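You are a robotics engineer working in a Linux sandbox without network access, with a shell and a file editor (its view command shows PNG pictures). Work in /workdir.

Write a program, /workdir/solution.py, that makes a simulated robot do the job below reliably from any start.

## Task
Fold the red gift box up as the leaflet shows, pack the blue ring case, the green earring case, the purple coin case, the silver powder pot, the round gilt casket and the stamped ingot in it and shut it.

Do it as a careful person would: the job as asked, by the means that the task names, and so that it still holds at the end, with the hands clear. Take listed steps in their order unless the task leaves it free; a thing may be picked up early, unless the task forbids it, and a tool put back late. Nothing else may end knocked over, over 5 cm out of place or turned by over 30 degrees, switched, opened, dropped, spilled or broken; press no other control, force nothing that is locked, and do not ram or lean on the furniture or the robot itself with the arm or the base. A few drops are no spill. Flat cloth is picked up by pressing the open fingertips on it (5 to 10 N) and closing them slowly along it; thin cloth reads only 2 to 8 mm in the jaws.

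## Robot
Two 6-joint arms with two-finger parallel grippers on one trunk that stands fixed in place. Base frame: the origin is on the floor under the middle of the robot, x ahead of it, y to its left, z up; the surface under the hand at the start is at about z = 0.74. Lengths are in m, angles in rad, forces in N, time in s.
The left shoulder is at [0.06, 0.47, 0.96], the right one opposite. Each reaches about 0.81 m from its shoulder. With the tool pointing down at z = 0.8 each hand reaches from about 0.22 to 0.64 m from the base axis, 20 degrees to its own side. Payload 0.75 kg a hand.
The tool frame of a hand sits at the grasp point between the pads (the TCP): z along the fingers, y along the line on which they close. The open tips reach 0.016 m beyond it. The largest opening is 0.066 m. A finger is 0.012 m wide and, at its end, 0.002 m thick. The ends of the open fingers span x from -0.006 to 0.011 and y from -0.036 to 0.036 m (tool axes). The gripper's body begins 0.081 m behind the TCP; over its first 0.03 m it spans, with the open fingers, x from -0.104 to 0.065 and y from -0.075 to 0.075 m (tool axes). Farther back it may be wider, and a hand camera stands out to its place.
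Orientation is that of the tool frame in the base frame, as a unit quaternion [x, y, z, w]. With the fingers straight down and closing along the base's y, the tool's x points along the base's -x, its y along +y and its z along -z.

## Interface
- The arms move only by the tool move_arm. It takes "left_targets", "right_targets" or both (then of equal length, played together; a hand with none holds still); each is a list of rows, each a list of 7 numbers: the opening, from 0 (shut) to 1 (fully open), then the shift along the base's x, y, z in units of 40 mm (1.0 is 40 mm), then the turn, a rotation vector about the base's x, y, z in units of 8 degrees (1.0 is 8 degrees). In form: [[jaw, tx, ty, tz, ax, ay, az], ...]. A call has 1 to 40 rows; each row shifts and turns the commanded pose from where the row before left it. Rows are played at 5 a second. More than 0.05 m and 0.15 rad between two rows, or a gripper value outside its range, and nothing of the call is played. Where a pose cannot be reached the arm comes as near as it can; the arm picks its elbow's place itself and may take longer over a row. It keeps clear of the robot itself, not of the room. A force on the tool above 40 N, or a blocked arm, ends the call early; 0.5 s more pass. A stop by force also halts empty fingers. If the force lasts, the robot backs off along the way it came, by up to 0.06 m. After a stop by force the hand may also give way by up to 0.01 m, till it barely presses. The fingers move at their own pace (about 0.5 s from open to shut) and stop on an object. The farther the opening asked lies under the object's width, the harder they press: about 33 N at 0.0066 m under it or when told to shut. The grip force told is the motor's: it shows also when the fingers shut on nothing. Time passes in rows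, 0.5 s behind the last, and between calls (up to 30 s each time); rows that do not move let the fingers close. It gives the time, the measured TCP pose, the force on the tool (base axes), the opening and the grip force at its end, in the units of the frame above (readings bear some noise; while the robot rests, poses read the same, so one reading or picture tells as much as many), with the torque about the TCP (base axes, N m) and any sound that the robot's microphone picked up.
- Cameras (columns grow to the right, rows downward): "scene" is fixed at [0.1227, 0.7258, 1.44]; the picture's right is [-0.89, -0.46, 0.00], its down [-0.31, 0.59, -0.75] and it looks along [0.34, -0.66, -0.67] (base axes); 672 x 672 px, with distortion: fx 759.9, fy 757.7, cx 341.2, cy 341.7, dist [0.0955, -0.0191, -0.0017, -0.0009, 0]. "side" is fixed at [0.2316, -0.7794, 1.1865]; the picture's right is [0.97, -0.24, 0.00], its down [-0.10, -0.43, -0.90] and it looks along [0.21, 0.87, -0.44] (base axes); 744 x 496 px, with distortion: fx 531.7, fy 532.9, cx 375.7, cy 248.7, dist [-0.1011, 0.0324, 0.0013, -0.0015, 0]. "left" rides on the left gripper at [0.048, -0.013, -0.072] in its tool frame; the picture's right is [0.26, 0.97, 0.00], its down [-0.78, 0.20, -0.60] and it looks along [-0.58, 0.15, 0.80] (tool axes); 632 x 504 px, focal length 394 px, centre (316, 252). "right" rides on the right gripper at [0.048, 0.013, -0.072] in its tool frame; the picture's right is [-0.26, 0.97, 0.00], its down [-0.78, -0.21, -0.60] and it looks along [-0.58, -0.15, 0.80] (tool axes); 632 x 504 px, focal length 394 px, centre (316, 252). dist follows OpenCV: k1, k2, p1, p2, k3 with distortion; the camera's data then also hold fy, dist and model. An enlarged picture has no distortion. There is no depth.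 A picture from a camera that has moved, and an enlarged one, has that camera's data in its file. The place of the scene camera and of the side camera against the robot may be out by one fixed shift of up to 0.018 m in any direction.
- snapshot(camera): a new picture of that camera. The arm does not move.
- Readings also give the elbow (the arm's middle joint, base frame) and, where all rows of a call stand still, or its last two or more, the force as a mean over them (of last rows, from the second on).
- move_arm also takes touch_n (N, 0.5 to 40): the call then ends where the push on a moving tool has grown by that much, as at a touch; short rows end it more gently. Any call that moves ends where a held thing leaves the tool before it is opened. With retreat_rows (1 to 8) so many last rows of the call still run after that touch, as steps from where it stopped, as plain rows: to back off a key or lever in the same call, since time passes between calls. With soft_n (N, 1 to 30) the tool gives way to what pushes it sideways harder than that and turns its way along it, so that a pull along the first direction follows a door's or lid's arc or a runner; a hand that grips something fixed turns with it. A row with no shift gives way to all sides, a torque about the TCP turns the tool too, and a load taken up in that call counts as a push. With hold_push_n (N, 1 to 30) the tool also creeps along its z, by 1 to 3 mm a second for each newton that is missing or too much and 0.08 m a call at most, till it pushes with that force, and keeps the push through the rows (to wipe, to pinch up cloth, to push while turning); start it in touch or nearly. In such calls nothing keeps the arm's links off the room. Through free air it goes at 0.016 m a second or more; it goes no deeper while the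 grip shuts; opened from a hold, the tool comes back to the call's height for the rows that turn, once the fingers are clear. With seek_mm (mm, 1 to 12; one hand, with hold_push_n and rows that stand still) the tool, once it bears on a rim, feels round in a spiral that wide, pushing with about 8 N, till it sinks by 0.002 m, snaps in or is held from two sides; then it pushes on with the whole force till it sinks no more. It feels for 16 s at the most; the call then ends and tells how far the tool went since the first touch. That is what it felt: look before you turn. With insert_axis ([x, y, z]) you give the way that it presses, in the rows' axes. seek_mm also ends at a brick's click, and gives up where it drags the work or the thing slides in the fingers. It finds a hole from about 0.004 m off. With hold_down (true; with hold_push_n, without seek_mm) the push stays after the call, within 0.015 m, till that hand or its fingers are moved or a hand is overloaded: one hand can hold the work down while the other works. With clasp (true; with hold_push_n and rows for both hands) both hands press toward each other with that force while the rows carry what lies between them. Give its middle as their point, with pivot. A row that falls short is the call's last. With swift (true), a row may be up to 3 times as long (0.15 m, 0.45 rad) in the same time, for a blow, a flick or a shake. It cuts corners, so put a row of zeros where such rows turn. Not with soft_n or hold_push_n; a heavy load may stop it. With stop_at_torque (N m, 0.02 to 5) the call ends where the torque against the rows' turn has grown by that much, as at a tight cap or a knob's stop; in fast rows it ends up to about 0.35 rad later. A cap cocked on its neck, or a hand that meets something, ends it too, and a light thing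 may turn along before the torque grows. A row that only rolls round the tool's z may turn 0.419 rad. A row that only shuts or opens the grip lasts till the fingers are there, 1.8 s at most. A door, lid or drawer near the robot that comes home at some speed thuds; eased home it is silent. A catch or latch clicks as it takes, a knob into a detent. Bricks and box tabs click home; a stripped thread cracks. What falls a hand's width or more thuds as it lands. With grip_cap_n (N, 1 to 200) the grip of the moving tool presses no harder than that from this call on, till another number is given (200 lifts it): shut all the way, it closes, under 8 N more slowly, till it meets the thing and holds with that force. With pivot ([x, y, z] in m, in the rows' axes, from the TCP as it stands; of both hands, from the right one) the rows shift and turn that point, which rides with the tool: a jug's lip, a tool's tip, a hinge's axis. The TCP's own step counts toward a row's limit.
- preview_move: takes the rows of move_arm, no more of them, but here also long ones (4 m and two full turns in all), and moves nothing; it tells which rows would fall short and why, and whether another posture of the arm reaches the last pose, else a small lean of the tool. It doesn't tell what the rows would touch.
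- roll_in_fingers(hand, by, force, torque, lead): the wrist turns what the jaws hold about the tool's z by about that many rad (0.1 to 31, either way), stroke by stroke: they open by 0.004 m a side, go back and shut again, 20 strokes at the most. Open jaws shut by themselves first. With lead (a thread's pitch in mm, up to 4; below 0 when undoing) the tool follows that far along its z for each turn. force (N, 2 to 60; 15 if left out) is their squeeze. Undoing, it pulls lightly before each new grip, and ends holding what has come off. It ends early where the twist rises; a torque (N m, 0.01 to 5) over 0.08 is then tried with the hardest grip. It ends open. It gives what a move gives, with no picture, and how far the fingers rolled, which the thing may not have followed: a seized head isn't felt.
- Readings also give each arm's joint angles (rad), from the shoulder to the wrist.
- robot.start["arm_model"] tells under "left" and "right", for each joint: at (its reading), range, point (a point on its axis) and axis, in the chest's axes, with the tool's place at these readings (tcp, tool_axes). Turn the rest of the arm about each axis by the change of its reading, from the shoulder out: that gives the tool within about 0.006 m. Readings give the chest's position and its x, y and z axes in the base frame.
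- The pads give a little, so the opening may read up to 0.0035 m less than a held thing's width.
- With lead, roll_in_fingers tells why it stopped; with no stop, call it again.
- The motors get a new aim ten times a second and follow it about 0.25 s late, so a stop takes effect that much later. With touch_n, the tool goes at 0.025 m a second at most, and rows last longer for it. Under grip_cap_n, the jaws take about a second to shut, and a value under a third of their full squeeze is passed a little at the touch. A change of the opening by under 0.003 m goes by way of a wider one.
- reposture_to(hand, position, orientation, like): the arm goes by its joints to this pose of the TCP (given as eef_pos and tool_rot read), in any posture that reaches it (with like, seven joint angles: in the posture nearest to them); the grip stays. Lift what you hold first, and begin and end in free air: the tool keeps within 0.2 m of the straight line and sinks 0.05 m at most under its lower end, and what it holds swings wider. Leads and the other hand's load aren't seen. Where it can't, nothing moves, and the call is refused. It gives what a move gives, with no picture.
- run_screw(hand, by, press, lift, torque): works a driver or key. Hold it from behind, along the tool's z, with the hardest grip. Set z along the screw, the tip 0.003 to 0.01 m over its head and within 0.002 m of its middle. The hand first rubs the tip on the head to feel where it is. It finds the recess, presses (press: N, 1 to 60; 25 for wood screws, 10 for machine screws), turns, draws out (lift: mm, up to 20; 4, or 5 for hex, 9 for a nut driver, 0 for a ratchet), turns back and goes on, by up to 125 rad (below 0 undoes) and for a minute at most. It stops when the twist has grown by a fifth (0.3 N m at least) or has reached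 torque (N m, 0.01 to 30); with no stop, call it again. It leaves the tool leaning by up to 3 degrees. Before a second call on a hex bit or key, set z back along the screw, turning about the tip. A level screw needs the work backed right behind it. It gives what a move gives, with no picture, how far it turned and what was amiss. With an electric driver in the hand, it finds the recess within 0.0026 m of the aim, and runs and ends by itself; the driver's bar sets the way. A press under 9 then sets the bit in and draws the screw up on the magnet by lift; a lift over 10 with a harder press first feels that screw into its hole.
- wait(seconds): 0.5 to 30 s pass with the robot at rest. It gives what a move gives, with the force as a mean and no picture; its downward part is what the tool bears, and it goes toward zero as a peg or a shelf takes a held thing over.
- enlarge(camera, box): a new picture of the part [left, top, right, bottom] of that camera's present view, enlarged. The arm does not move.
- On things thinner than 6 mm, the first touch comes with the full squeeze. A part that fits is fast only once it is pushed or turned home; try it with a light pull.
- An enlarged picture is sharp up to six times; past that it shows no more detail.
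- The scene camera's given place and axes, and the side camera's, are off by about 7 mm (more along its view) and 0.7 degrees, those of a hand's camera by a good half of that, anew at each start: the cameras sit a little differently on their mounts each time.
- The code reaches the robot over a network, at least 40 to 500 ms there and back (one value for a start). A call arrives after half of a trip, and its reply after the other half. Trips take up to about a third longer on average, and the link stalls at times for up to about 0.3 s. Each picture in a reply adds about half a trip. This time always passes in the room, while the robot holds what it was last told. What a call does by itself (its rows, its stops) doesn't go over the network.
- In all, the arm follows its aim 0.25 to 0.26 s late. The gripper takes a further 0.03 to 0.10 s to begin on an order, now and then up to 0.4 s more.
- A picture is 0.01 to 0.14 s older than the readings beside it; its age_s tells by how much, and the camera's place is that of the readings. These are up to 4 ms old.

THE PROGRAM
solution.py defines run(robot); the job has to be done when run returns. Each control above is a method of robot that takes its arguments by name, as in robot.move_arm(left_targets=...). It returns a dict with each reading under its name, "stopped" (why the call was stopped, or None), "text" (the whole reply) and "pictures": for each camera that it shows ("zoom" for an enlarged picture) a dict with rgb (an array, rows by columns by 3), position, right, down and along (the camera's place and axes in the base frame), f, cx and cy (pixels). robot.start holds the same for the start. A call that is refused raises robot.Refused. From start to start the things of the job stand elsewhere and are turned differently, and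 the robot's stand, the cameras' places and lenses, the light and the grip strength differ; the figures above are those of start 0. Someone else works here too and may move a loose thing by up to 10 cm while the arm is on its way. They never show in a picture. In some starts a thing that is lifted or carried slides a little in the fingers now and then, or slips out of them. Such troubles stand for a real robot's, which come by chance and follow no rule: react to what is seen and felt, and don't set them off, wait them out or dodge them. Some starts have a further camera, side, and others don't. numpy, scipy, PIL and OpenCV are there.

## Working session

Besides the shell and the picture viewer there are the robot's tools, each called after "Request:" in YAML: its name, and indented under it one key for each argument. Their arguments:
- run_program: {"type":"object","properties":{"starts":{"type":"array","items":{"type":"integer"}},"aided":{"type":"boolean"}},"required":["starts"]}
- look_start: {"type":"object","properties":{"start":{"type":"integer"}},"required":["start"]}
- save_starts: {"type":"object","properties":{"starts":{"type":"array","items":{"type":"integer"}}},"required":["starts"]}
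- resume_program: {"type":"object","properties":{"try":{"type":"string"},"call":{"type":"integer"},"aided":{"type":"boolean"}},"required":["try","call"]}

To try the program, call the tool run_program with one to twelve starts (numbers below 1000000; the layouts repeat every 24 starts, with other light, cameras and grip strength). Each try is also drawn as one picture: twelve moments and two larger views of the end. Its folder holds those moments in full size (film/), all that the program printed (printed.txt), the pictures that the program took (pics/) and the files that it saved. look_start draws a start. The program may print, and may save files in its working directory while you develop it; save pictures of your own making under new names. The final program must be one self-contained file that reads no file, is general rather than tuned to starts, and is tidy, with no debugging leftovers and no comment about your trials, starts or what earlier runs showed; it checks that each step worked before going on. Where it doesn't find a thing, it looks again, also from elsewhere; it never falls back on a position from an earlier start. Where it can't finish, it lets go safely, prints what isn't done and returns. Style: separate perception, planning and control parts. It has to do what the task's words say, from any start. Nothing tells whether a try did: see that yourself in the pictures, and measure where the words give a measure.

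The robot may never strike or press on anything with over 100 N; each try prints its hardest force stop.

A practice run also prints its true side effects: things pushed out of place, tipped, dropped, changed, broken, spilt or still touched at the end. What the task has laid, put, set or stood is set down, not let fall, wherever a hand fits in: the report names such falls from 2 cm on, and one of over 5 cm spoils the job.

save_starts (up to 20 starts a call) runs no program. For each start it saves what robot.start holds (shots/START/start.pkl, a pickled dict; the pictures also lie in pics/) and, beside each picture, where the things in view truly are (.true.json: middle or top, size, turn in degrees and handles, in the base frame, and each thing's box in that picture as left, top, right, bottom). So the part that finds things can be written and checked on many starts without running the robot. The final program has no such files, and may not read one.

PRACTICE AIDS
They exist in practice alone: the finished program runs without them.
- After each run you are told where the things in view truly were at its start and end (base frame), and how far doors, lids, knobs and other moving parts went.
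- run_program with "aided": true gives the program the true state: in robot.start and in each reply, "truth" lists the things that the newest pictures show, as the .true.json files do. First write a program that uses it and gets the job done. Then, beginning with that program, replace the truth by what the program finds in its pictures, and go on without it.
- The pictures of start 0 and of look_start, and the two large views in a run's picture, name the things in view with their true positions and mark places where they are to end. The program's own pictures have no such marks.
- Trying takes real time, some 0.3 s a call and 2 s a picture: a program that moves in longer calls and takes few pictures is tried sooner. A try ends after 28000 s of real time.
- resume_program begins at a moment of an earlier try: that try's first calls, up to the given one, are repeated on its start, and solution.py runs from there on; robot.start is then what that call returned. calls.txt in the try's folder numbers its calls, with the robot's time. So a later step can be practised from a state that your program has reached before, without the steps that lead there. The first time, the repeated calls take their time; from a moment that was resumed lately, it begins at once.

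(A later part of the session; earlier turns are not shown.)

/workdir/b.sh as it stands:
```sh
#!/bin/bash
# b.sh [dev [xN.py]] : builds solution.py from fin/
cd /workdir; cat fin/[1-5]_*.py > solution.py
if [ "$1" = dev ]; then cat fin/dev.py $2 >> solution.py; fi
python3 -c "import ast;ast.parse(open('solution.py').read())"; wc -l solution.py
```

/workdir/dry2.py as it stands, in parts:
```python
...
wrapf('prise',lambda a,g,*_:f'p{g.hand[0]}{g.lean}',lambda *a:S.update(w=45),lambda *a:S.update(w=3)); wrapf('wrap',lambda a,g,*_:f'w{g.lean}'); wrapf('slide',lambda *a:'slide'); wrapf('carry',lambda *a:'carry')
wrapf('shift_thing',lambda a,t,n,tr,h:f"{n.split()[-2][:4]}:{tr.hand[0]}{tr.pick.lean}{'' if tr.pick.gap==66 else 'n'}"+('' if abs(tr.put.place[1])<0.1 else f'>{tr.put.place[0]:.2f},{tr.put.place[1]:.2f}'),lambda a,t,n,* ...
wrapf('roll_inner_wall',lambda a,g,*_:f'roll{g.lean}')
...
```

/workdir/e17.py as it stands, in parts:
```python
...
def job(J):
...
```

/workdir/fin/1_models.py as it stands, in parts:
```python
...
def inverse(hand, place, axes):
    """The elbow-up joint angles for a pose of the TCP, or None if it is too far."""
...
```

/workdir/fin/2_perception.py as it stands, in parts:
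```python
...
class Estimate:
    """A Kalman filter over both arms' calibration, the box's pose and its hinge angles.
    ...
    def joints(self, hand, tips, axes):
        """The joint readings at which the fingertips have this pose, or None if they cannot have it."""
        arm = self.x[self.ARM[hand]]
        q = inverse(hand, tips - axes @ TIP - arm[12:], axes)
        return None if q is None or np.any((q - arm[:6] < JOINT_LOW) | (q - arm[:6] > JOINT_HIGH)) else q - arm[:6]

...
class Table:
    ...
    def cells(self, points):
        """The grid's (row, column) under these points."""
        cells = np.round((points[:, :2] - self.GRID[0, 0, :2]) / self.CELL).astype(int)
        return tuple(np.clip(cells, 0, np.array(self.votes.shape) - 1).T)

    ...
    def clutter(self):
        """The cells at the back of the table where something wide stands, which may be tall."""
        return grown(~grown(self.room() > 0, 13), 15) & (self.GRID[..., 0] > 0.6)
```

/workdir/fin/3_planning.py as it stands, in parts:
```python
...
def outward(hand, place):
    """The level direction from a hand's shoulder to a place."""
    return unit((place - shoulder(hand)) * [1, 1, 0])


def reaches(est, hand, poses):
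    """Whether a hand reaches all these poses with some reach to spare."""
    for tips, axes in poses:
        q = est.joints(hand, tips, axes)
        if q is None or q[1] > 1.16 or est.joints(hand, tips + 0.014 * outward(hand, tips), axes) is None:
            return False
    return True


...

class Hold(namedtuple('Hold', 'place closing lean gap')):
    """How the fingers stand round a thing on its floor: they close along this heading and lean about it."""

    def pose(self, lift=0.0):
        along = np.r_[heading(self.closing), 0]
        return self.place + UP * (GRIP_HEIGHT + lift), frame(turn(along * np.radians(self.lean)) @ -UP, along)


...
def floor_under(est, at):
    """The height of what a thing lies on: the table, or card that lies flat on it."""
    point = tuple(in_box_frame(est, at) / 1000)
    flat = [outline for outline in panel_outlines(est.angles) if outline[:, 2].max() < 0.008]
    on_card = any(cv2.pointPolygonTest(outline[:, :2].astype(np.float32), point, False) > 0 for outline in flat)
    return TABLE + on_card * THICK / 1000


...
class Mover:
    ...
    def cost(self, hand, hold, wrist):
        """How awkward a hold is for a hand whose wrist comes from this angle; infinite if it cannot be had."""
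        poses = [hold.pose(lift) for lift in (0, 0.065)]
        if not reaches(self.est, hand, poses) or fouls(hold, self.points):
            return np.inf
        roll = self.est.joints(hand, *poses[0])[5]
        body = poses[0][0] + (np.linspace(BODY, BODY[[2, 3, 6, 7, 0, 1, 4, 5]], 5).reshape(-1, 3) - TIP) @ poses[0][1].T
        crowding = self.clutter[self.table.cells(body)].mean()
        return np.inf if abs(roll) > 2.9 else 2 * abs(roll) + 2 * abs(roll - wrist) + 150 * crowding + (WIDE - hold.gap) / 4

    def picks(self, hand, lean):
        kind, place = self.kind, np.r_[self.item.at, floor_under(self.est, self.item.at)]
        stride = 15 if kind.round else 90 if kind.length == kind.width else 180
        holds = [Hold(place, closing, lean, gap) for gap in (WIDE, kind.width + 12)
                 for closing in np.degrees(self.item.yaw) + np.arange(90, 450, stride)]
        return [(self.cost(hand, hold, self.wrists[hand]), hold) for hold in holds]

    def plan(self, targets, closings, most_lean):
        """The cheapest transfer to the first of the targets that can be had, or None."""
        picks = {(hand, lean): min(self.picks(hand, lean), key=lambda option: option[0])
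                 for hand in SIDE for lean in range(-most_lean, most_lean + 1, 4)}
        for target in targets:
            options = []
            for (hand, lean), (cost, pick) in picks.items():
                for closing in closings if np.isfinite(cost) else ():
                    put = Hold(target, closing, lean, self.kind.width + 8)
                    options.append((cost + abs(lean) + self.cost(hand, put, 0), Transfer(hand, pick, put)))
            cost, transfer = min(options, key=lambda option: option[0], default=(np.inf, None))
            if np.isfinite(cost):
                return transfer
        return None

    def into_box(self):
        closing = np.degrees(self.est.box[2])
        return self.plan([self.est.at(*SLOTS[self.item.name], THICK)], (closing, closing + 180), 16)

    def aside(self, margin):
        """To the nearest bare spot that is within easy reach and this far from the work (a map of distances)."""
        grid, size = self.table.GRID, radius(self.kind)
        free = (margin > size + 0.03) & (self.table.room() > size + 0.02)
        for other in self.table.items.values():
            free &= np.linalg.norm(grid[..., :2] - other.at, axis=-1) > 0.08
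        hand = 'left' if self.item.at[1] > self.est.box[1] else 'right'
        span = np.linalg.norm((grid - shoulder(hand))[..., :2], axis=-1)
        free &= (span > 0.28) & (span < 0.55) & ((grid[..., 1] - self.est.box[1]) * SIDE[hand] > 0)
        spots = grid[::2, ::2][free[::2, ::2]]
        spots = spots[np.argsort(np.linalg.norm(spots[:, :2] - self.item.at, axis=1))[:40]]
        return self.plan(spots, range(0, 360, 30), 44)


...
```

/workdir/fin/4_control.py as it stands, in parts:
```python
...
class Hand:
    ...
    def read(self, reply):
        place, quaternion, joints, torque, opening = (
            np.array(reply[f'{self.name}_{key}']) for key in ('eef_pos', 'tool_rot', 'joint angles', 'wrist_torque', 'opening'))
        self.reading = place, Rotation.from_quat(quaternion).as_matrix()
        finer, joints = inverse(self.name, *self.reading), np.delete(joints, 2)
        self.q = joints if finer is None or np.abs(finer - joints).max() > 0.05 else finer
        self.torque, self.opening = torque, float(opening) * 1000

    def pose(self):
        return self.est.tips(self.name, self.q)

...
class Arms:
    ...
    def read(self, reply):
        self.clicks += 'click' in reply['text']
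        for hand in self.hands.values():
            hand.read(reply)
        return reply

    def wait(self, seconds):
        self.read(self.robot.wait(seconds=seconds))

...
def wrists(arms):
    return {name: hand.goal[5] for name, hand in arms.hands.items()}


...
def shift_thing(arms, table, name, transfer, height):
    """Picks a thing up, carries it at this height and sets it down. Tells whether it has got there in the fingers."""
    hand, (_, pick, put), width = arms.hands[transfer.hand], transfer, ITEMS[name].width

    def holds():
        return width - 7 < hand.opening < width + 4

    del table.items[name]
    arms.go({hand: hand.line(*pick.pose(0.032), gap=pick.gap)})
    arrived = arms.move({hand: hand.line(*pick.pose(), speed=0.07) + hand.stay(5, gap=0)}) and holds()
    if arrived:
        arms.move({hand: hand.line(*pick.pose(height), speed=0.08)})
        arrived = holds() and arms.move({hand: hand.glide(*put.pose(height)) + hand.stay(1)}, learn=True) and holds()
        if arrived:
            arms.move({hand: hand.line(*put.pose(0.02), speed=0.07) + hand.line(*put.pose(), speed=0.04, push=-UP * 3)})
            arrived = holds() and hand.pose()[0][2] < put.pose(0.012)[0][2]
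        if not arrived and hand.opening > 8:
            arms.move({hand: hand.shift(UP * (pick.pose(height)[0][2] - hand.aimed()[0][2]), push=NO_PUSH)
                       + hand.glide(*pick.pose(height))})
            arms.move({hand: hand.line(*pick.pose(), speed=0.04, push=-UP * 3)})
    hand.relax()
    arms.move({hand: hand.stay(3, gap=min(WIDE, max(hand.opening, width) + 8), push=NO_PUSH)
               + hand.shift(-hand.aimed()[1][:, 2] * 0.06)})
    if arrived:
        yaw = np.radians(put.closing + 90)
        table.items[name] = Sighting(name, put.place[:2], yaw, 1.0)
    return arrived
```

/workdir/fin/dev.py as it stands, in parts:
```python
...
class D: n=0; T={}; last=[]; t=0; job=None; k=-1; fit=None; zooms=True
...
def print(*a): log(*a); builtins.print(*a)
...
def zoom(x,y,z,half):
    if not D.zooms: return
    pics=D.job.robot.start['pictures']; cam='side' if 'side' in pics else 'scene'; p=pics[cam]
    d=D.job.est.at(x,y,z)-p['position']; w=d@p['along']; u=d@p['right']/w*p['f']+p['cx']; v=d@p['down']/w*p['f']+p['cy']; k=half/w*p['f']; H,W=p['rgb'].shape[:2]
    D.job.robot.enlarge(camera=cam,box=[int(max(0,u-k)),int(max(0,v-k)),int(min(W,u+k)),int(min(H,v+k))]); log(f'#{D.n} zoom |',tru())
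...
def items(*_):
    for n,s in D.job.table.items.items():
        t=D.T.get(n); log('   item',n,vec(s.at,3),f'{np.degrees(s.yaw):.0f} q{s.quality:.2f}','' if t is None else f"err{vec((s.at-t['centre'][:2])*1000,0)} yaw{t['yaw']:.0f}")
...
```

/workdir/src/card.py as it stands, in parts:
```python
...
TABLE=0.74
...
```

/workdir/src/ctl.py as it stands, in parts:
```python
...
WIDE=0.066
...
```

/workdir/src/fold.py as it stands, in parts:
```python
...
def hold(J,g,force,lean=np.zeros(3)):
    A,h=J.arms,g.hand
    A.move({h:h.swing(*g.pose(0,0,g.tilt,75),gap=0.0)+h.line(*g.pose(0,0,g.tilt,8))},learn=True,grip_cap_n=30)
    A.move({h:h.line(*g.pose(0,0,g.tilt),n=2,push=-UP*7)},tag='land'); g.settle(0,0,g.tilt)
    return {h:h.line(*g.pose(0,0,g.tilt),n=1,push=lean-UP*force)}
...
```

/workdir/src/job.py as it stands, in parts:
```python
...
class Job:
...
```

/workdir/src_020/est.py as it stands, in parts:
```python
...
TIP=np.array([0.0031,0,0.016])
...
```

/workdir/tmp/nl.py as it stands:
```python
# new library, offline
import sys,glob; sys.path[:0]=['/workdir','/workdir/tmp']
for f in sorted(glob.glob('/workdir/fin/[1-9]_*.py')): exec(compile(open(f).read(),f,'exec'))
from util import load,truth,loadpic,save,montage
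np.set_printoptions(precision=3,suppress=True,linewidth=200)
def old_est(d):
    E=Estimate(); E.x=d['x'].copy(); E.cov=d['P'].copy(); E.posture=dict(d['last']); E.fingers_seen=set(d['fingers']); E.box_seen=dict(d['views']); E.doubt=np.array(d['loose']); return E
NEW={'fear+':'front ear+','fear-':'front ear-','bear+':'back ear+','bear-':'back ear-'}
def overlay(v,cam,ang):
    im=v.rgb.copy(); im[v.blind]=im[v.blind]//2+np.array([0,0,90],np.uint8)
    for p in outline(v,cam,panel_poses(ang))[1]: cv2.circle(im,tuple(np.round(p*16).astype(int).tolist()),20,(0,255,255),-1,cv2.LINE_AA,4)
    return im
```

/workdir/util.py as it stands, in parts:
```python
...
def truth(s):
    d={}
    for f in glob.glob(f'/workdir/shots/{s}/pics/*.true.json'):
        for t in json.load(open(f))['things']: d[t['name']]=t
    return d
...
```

```bash
cd /workdir && export OMP_NUM_THREADS=1 OPENBLAS_NUM_THREADS=1; python3 - <<'E'
import re
p='fin/3_planning.py'; s=open(p).read()
s=s.replace('''class Hold(namedtuple('Hold', 'place closing lean gap')):
    """How the fingers stand round a thing on its floor: they close along this heading and lean about it."""
''','''class Hold(namedtuple('Hold', 'place closing lean span gap')):
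    """How the fingers stand round a thing on its floor: they close along this heading, on this span, and lean about it."""
''')
s=s.replace('''        crowding = self.clutter[self.table.cells(body)].mean()
        return np.inf if abs(roll) > 2.9 else 2 * abs(roll) + 2 * abs(roll - wrist) + 150 * crowding + (WIDE - hold.gap) / 4

    def picks(self, hand, lean):
        kind, place = self.kind, np.r_[self.item.at, floor_under(self.est, self.item.at)]
        stride = 15 if kind.round else 90 if kind.length == kind.width else 180
        holds = [Hold(place, closing, lean, gap) for gap in (WIDE, kind.width + 12)
                 for closing in np.degrees(self.item.yaw) + np.arange(90, 450, stride)]
        return [(self.cost(hand, hold, self.wrists[hand]), hold) for hold in holds]

    def plan(self, targets, closings, most_lean):
        """The cheapest transfer to the first of the targets that can be had, or None."""
        picks = {(hand, lean): min(self.picks(hand, lean), key=lambda option: option[0])
''','''        if abs(roll) > 2.9 or body[:, 2].min() < TABLE + 0.015:
            return np.inf
        crowding = self.clutter[self.table.cells(body)].mean()
        tightness = (WIDE - hold.gap) / 4 + (hold.span - self.kind.width) / 2
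        return 2 * abs(roll) + 2 * abs(roll - wrist) + 150 * crowding + tightness

    def picks(self, hand, lean, longest):
        kind, place = self.kind, np.r_[self.item.at, floor_under(self.est, self.item.at)]
        spans = {angle: kind.length if angle % 180 == 0 else kind.width for angle in range(0, 360, 15 if kind.round else 90)}
        holds = [Hold(place, np.degrees(self.item.yaw) + angle, lean, span, gap)
                 for angle, span in spans.items() if span <= longest for gap in (WIDE, span + 12)]
        return [(self.cost(hand, hold, self.wrists[hand]), hold) for hold in holds]

    def plan(self, targets, closings, most_lean, longest):
        """The cheapest transfer to the first of the targets that can be had, or None."""
        picks = {(hand, lean): min(self.picks(hand, lean, longest), key=lambda option: option[0])
''')
s=s.replace("put = Hold(target, closing, lean, self.kind.width + 8)","put = Hold(target, closing, lean, pick.span, pick.span + 8)")
s=s.replace("(closing, closing + 180), 16)","(closing, closing + 180), 16, self.kind.width)")
s=s.replace("return self.plan(spots, range(0, 360, 30), 44)","return self.plan(spots, range(0, 360, 30), 52, self.kind.length)")
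open(p,'w').write(s)
p='fin/4_control.py'; s=open(p).read()
s=s.replace("hand, (_, pick, put), width = arms.hands[transfer.hand], transfer, ITEMS[name].width","hand, pick, put = arms.hands[transfer.hand], transfer.pick, transfer.put")
s=s.replace("return width - 7 < hand.opening < width + 4","return pick.span - 7 < hand.opening < pick.span + 4")
s=s.replace("max(hand.opening, width) + 8)","max(hand.opening, pick.span) + 8)")
s=s.replace("yaw = np.radians(put.closing + 90)","yaw = np.radians(put.closing + (90 if put.span == ITEMS[name].width else 0))")
open(p,'w').write(s)
p='dry2.py'; s=open(p).read()
s=s.replace("lambda a,t,n,*_:S.update(w=ITEMS[n].width)","lambda a,t,n,tr,*_:S.update(w=tr.pick.span)")
open(p,'w').write(s)
E
(python3 dry2.py 18 23 &) ; python3 dry2.py 21 13; sleep 5
```

```text
18 t1093 n391 p83 j39 28s coin:r0>0.33,-0.33 powd:l0>0.37,0.40 slide pl4 pl4 w4 w4 pl10 pl10 w10 w10 carry pr4 roll0 carry pl4 pl4 w4 carry pl4 pl4 w4 pl4 pl4 w4 ring:l-8 earr:l32>0.57,0.31 earr:l0 coin:r-8 powd:l0 gilt:r0 stam:r0 The box is folded, packed and shut.
23 t1089 n389 p83 j40 21s coin:r0>0.48,-0.34 stam:r0>0.33,-0.33 slide pl4 pl4 w4 w4 pl10 pl10 w10 w10 carry pr4 roll0 carry pl4 pl4 w4 carry pl4 pl4 w4 pl4 pl4 w4 ring:l-8 earr:l-24>0.59,0.33 earr:l4 coin:r-8 powd:l0 gilt:r0 stam:r0 The box is folded, packed and shut.
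21 t965 n337 p77 j39 26s earr:l0>0.41,0.45 powd:l0>0.34,0.49 slide pl4 pl4 w4 w4 pl10 pl10 w10 w10 carry pr4 roll0 carry pl4 pl4 w4 carry pl4 pl4 w4 pl4 pl4 w4 ring:l-8 earr:l0 coin:r12 powd:l0 gilt:r0 Stopped: the stamped ingot cannot be brought into the box. Not done: pack the stamped ingo
13 t1061 n364 p83 j39 24s ring:l0>0.34,0.41 earr:l0>0.51,0.40 slide pl4 pl4 w4 w4 pl10 pl10 w10 w10 carry pr4 roll0 carry pl4 pl4 w4 carry pl4 pl4 w4 pl4 pl4 w4 ring:l-8 earr:l0 coin:r-8 powd:l8 gilt:r-24>0.60,-0.37 gilt:r0 stam:r0 The box is folded, packed and shut.
```

```bash
cd /workdir && export OMP_NUM_THREADS=1 OPENBLAS_NUM_THREADS=1; python3 -c "
import util
print(util.truth(21)['stamped ingot'])
print([ (t['name'],t.get('centre')) for t in util.truth(21).values() if 'gift box' not in t['name']])"; cat > tmp/far.py <<'E'
exec(open('/workdir/tmp/nl.py').read())
est=Estimate(); T=truth(21)['stamped ingot']; place=np.r_[T['centre'][:2],TABLE]
for ang in (0,90,180,270):
    for lean in range(-64,65,8):
        h=Hold(place,T['yaw']+ang,lean,24,66); tips,axes=h.pose()
        q=inverse('right',tips-axes@TIP,axes)
        if q is not None:
            body=tips+(BODY-TIP)@axes.T
            print(ang,lean,q,reaches(est,'right',[h.pose()]),reaches(est,'right',[h.pose(0.065)]),round(body[:,2].min()-TABLE,3))
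E
python3 tmp/far.py
```

```text
{'name': 'stamped ingot', 'centre': [0.722, -0.223, 0.748], 'size': [0.05, 0.024, 0.016], 'yaw': 47.0, 'tilt': 0, 'foot_top_z': [0.74, 0.756]}
[('blue ring case', [0.557, 0.42, 0.75]), ('green earring case', [0.448, 0.379, 0.749]), ('purple coin case', [0.598, -0.258, 0.748]), ('silver powder pot', [0.364, 0.348, 0.75]), ('round gilt casket', [0.47, -0.443, 0.75]), ('stamped ingot', [0.722, -0.223, 0.748]), ('blue work t-shirt', [0.399, -0.809, 0.79])]
90 -64 [ 0.197  1.173  1.034  1.723  0.559 -2.055] False True -0.007
90 -56 [ 0.214  1.154  0.97   1.327  0.509 -1.663] True True 0.009
90 -48 [ 0.232  1.166  0.855  0.891  0.558 -1.229] False True 0.025
90 -40 [ 0.253  1.224  0.662  0.552  0.719 -0.888] False False 0.041
270 32 [0.27  1.373 0.309 0.336 0.996 2.475] False False 0.032
270 40 [0.249 1.206 0.712 0.575 0.694 2.222] False True 0.011
270 48 [0.228 1.161 0.884 0.923 0.547 1.873] False True -0.009
270 56 [0.21  1.156 0.987 1.358 0.508 1.44 ] True True -0.029
270 64 [0.194 1.179 1.042 1.744 0.564 1.06 ] False True -0.048
```

View /workdir/shots/21/pics/000_scene.png

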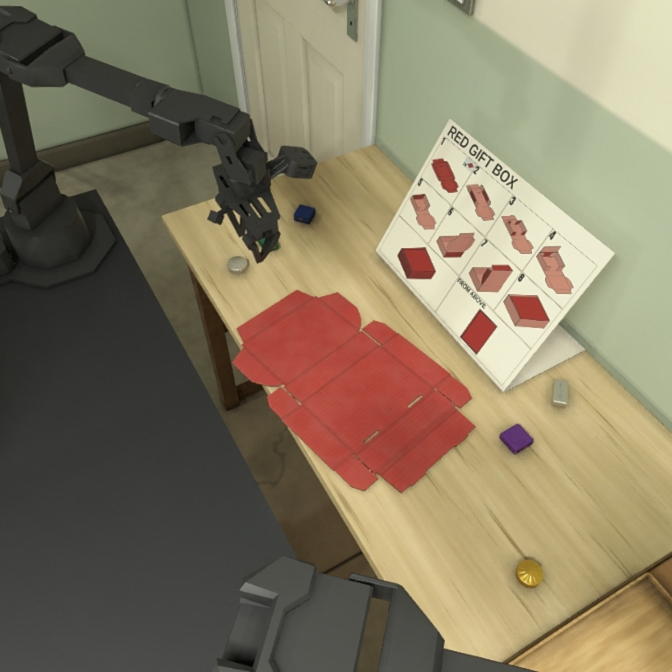

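```bash
cd /workdir && export OMP_NUM_THREADS=1 OPENBLAS_NUM_THREADS=1; python3 - <<'E'
p='fin/3_planning.py'; s=open(p).read()
s=s.replace('''def reaches(est, hand, poses):
    """Whether a hand reaches all these poses with some reach to spare."""
    for tips, axes in poses:
        q = est.joints(hand, tips, axes)
        if q is None or q[1] > 1.16 or''','''def reaches(est, hand, poses, spare=0.06):
    """Whether a hand reaches all these poses with some reach, and so many rad of the shoulder, to spare."""
    for tips, axes in poses:
        q = est.joints(hand, tips, axes)
        if q is None or q[1] > JOINT_HIGH[1] - spare or''')
s=s.replace("if not reaches(self.est, hand, poses) or fouls","if not reaches(self.est, hand, poses, 0.03) or fouls")
open(p,'w').write(s)
E
python3 dry2.py 21
cat > x24.py <<'E'

def variant(k):
    Job.WING={0:(87,162),2:(87,162),5:(88,164),8:(87,162),9:(86,160),11:(89,166),14:(87,162),21:(87,162)}.get(k,(87,162))
    Job.FLAP={0:(90,166),2:(86,160),5:(93,170),8:(84,154),9:(90,166),11:(86,160),14:(84,154),21:(90,166)}.get(k,(90,166))
def afterwards():
    D.job.robot.wait(seconds=20); zoom(0,20,50,0.15)
E
./b.sh dev x24.py
```

```text
21 t945 n322 p77 j39 17s earr:l0>0.41,0.45 powd:l0>0.34,0.49 slide pl4 pl4 w4 w4 pl10 pl10 w10 w10 carry pr4 roll0 carry pl4 pl4 w4 carry pl4 pl4 w4 pl4 pl4 w4 ring:l-8 earr:l0 coin:r12 powd:l0 gilt:r0 Stopped: the stamped ingot cannot be brought into the box. Not done: pack the stamped ingo
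2260 solution.py
```

```bash
cd /workdir && export OMP_NUM_THREADS=1 OPENBLAS_NUM_THREADS=1; cat > tmp/far.py <<'E'
exec(open('/workdir/tmp/nl.py').read())
est=Estimate(); T=truth(21)['stamped ingot']; place=np.r_[T['centre'][:2],TABLE]
for ang in (90,):
    for lean in range(-56,-39,2):
        h=Hold(place,T['yaw']+ang,lean,24,66); tips,axes=h.pose()
        q=inverse('right',tips-axes@TIP,axes); q2=inverse('right',tips+0.014*outward('right',tips)-axes@TIP,axes)
        body=tips+(BODY-TIP)@axes.T
        print(ang,lean,q,q2[1],reaches(est,'right',[h.pose()],0.03),round(body[:,2].min()-TABLE,3))
E
python3 tmp/far.py
```

```text
90 -56 [ 0.214  1.154  0.97   1.327  0.509 -1.663] 1.2146234046585713 True 0.009
90 -54 [ 0.218  1.154  0.947  1.215  0.511 -1.553] 1.2172159146769574 True 0.013
90 -52 [ 0.223  1.156  0.92   1.104  0.52  -1.441] 1.2223803073078192 False 0.017
90 -50 [ 0.228  1.16   0.89   0.995  0.535 -1.333] 1.2304883291352566 False 0.021
90 -48 [ 0.232  1.166  0.855  0.891  0.558 -1.229] 1.2420857365942186 False 0.025
90 -46 [ 0.238  1.175  0.817  0.795  0.588 -1.132] 1.2580368861484763 False 0.029
90 -44 [ 0.243  1.187  0.772  0.706  0.625 -1.043] 1.2798733972673817 False 0.033
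90 -42 [ 0.248  1.203  0.721  0.625  0.668 -0.962] 1.310874328704588 False 0.037
90 -40 [ 0.253  1.224  0.662  0.552  0.719 -0.888] 1.3617587856453448 False 0.041
```

```bash
cd /workdir && export OMP_NUM_THREADS=1 OPENBLAS_NUM_THREADS=1; python3 - <<'E'
p='fin/3_planning.py'; s=open(p).read()
s=s.replace('''def reaches(est, hand, poses, spare=0.06):
    """Whether a hand reaches all these poses with some reach, and so many rad of the shoulder, to spare."""
    for tips, axes in poses:
        q = est.joints(hand, tips, axes)
        if q is None or q[1] > JOINT_HIGH[1] - spare or est.joints(hand, tips + 0.014 * outward(hand, tips), axes) is None:''','''def reaches(est, hand, poses, spare=0.014):
    """Whether a hand reaches all these poses with this much to spare, outward and downward."""
    for tips, axes in poses:
        q = est.joints(hand, tips, axes)
        if q is None or q[1] > JOINT_HIGH[1] - 4.4 * spare or est.joints(hand, tips + spare * outward(hand, tips), axes) is None:''')
s=s.replace("if not reaches(self.est, hand, poses, 0.03) or fouls","if not reaches(self.est, hand, poses, 0.005) or fouls")
s=s.replace('''        tightness = (WIDE - hold.gap) / 4 + (hold.span - self.kind.width) / 2
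''','''        tightness = (WIDE - hold.gap) / 4 + (hold.span - self.kind.width) / 2 + 12 * (not reaches(self.est, hand, poses[:1]))
''')
open(p,'w').write(s)
E
python3 dry2.py 21; ./b.sh dev x24.py
```

```text
21 t1090 n386 p83 j39 16s earr:l0>0.41,0.45 powd:l0>0.34,0.49 slide pl4 pl4 w4 w4 pl10 pl10 w10 w10 carry pr4 roll0 carry pl4 pl4 w4 carry pl4 pl4 w4 pl4 pl4 w4 ring:l-8 earr:l0 coin:r12 powd:l0 gilt:r0 stam:r-48>0.57,-0.27 stam:r0 The box is folded, packed and shut.
2260 solution.py
```

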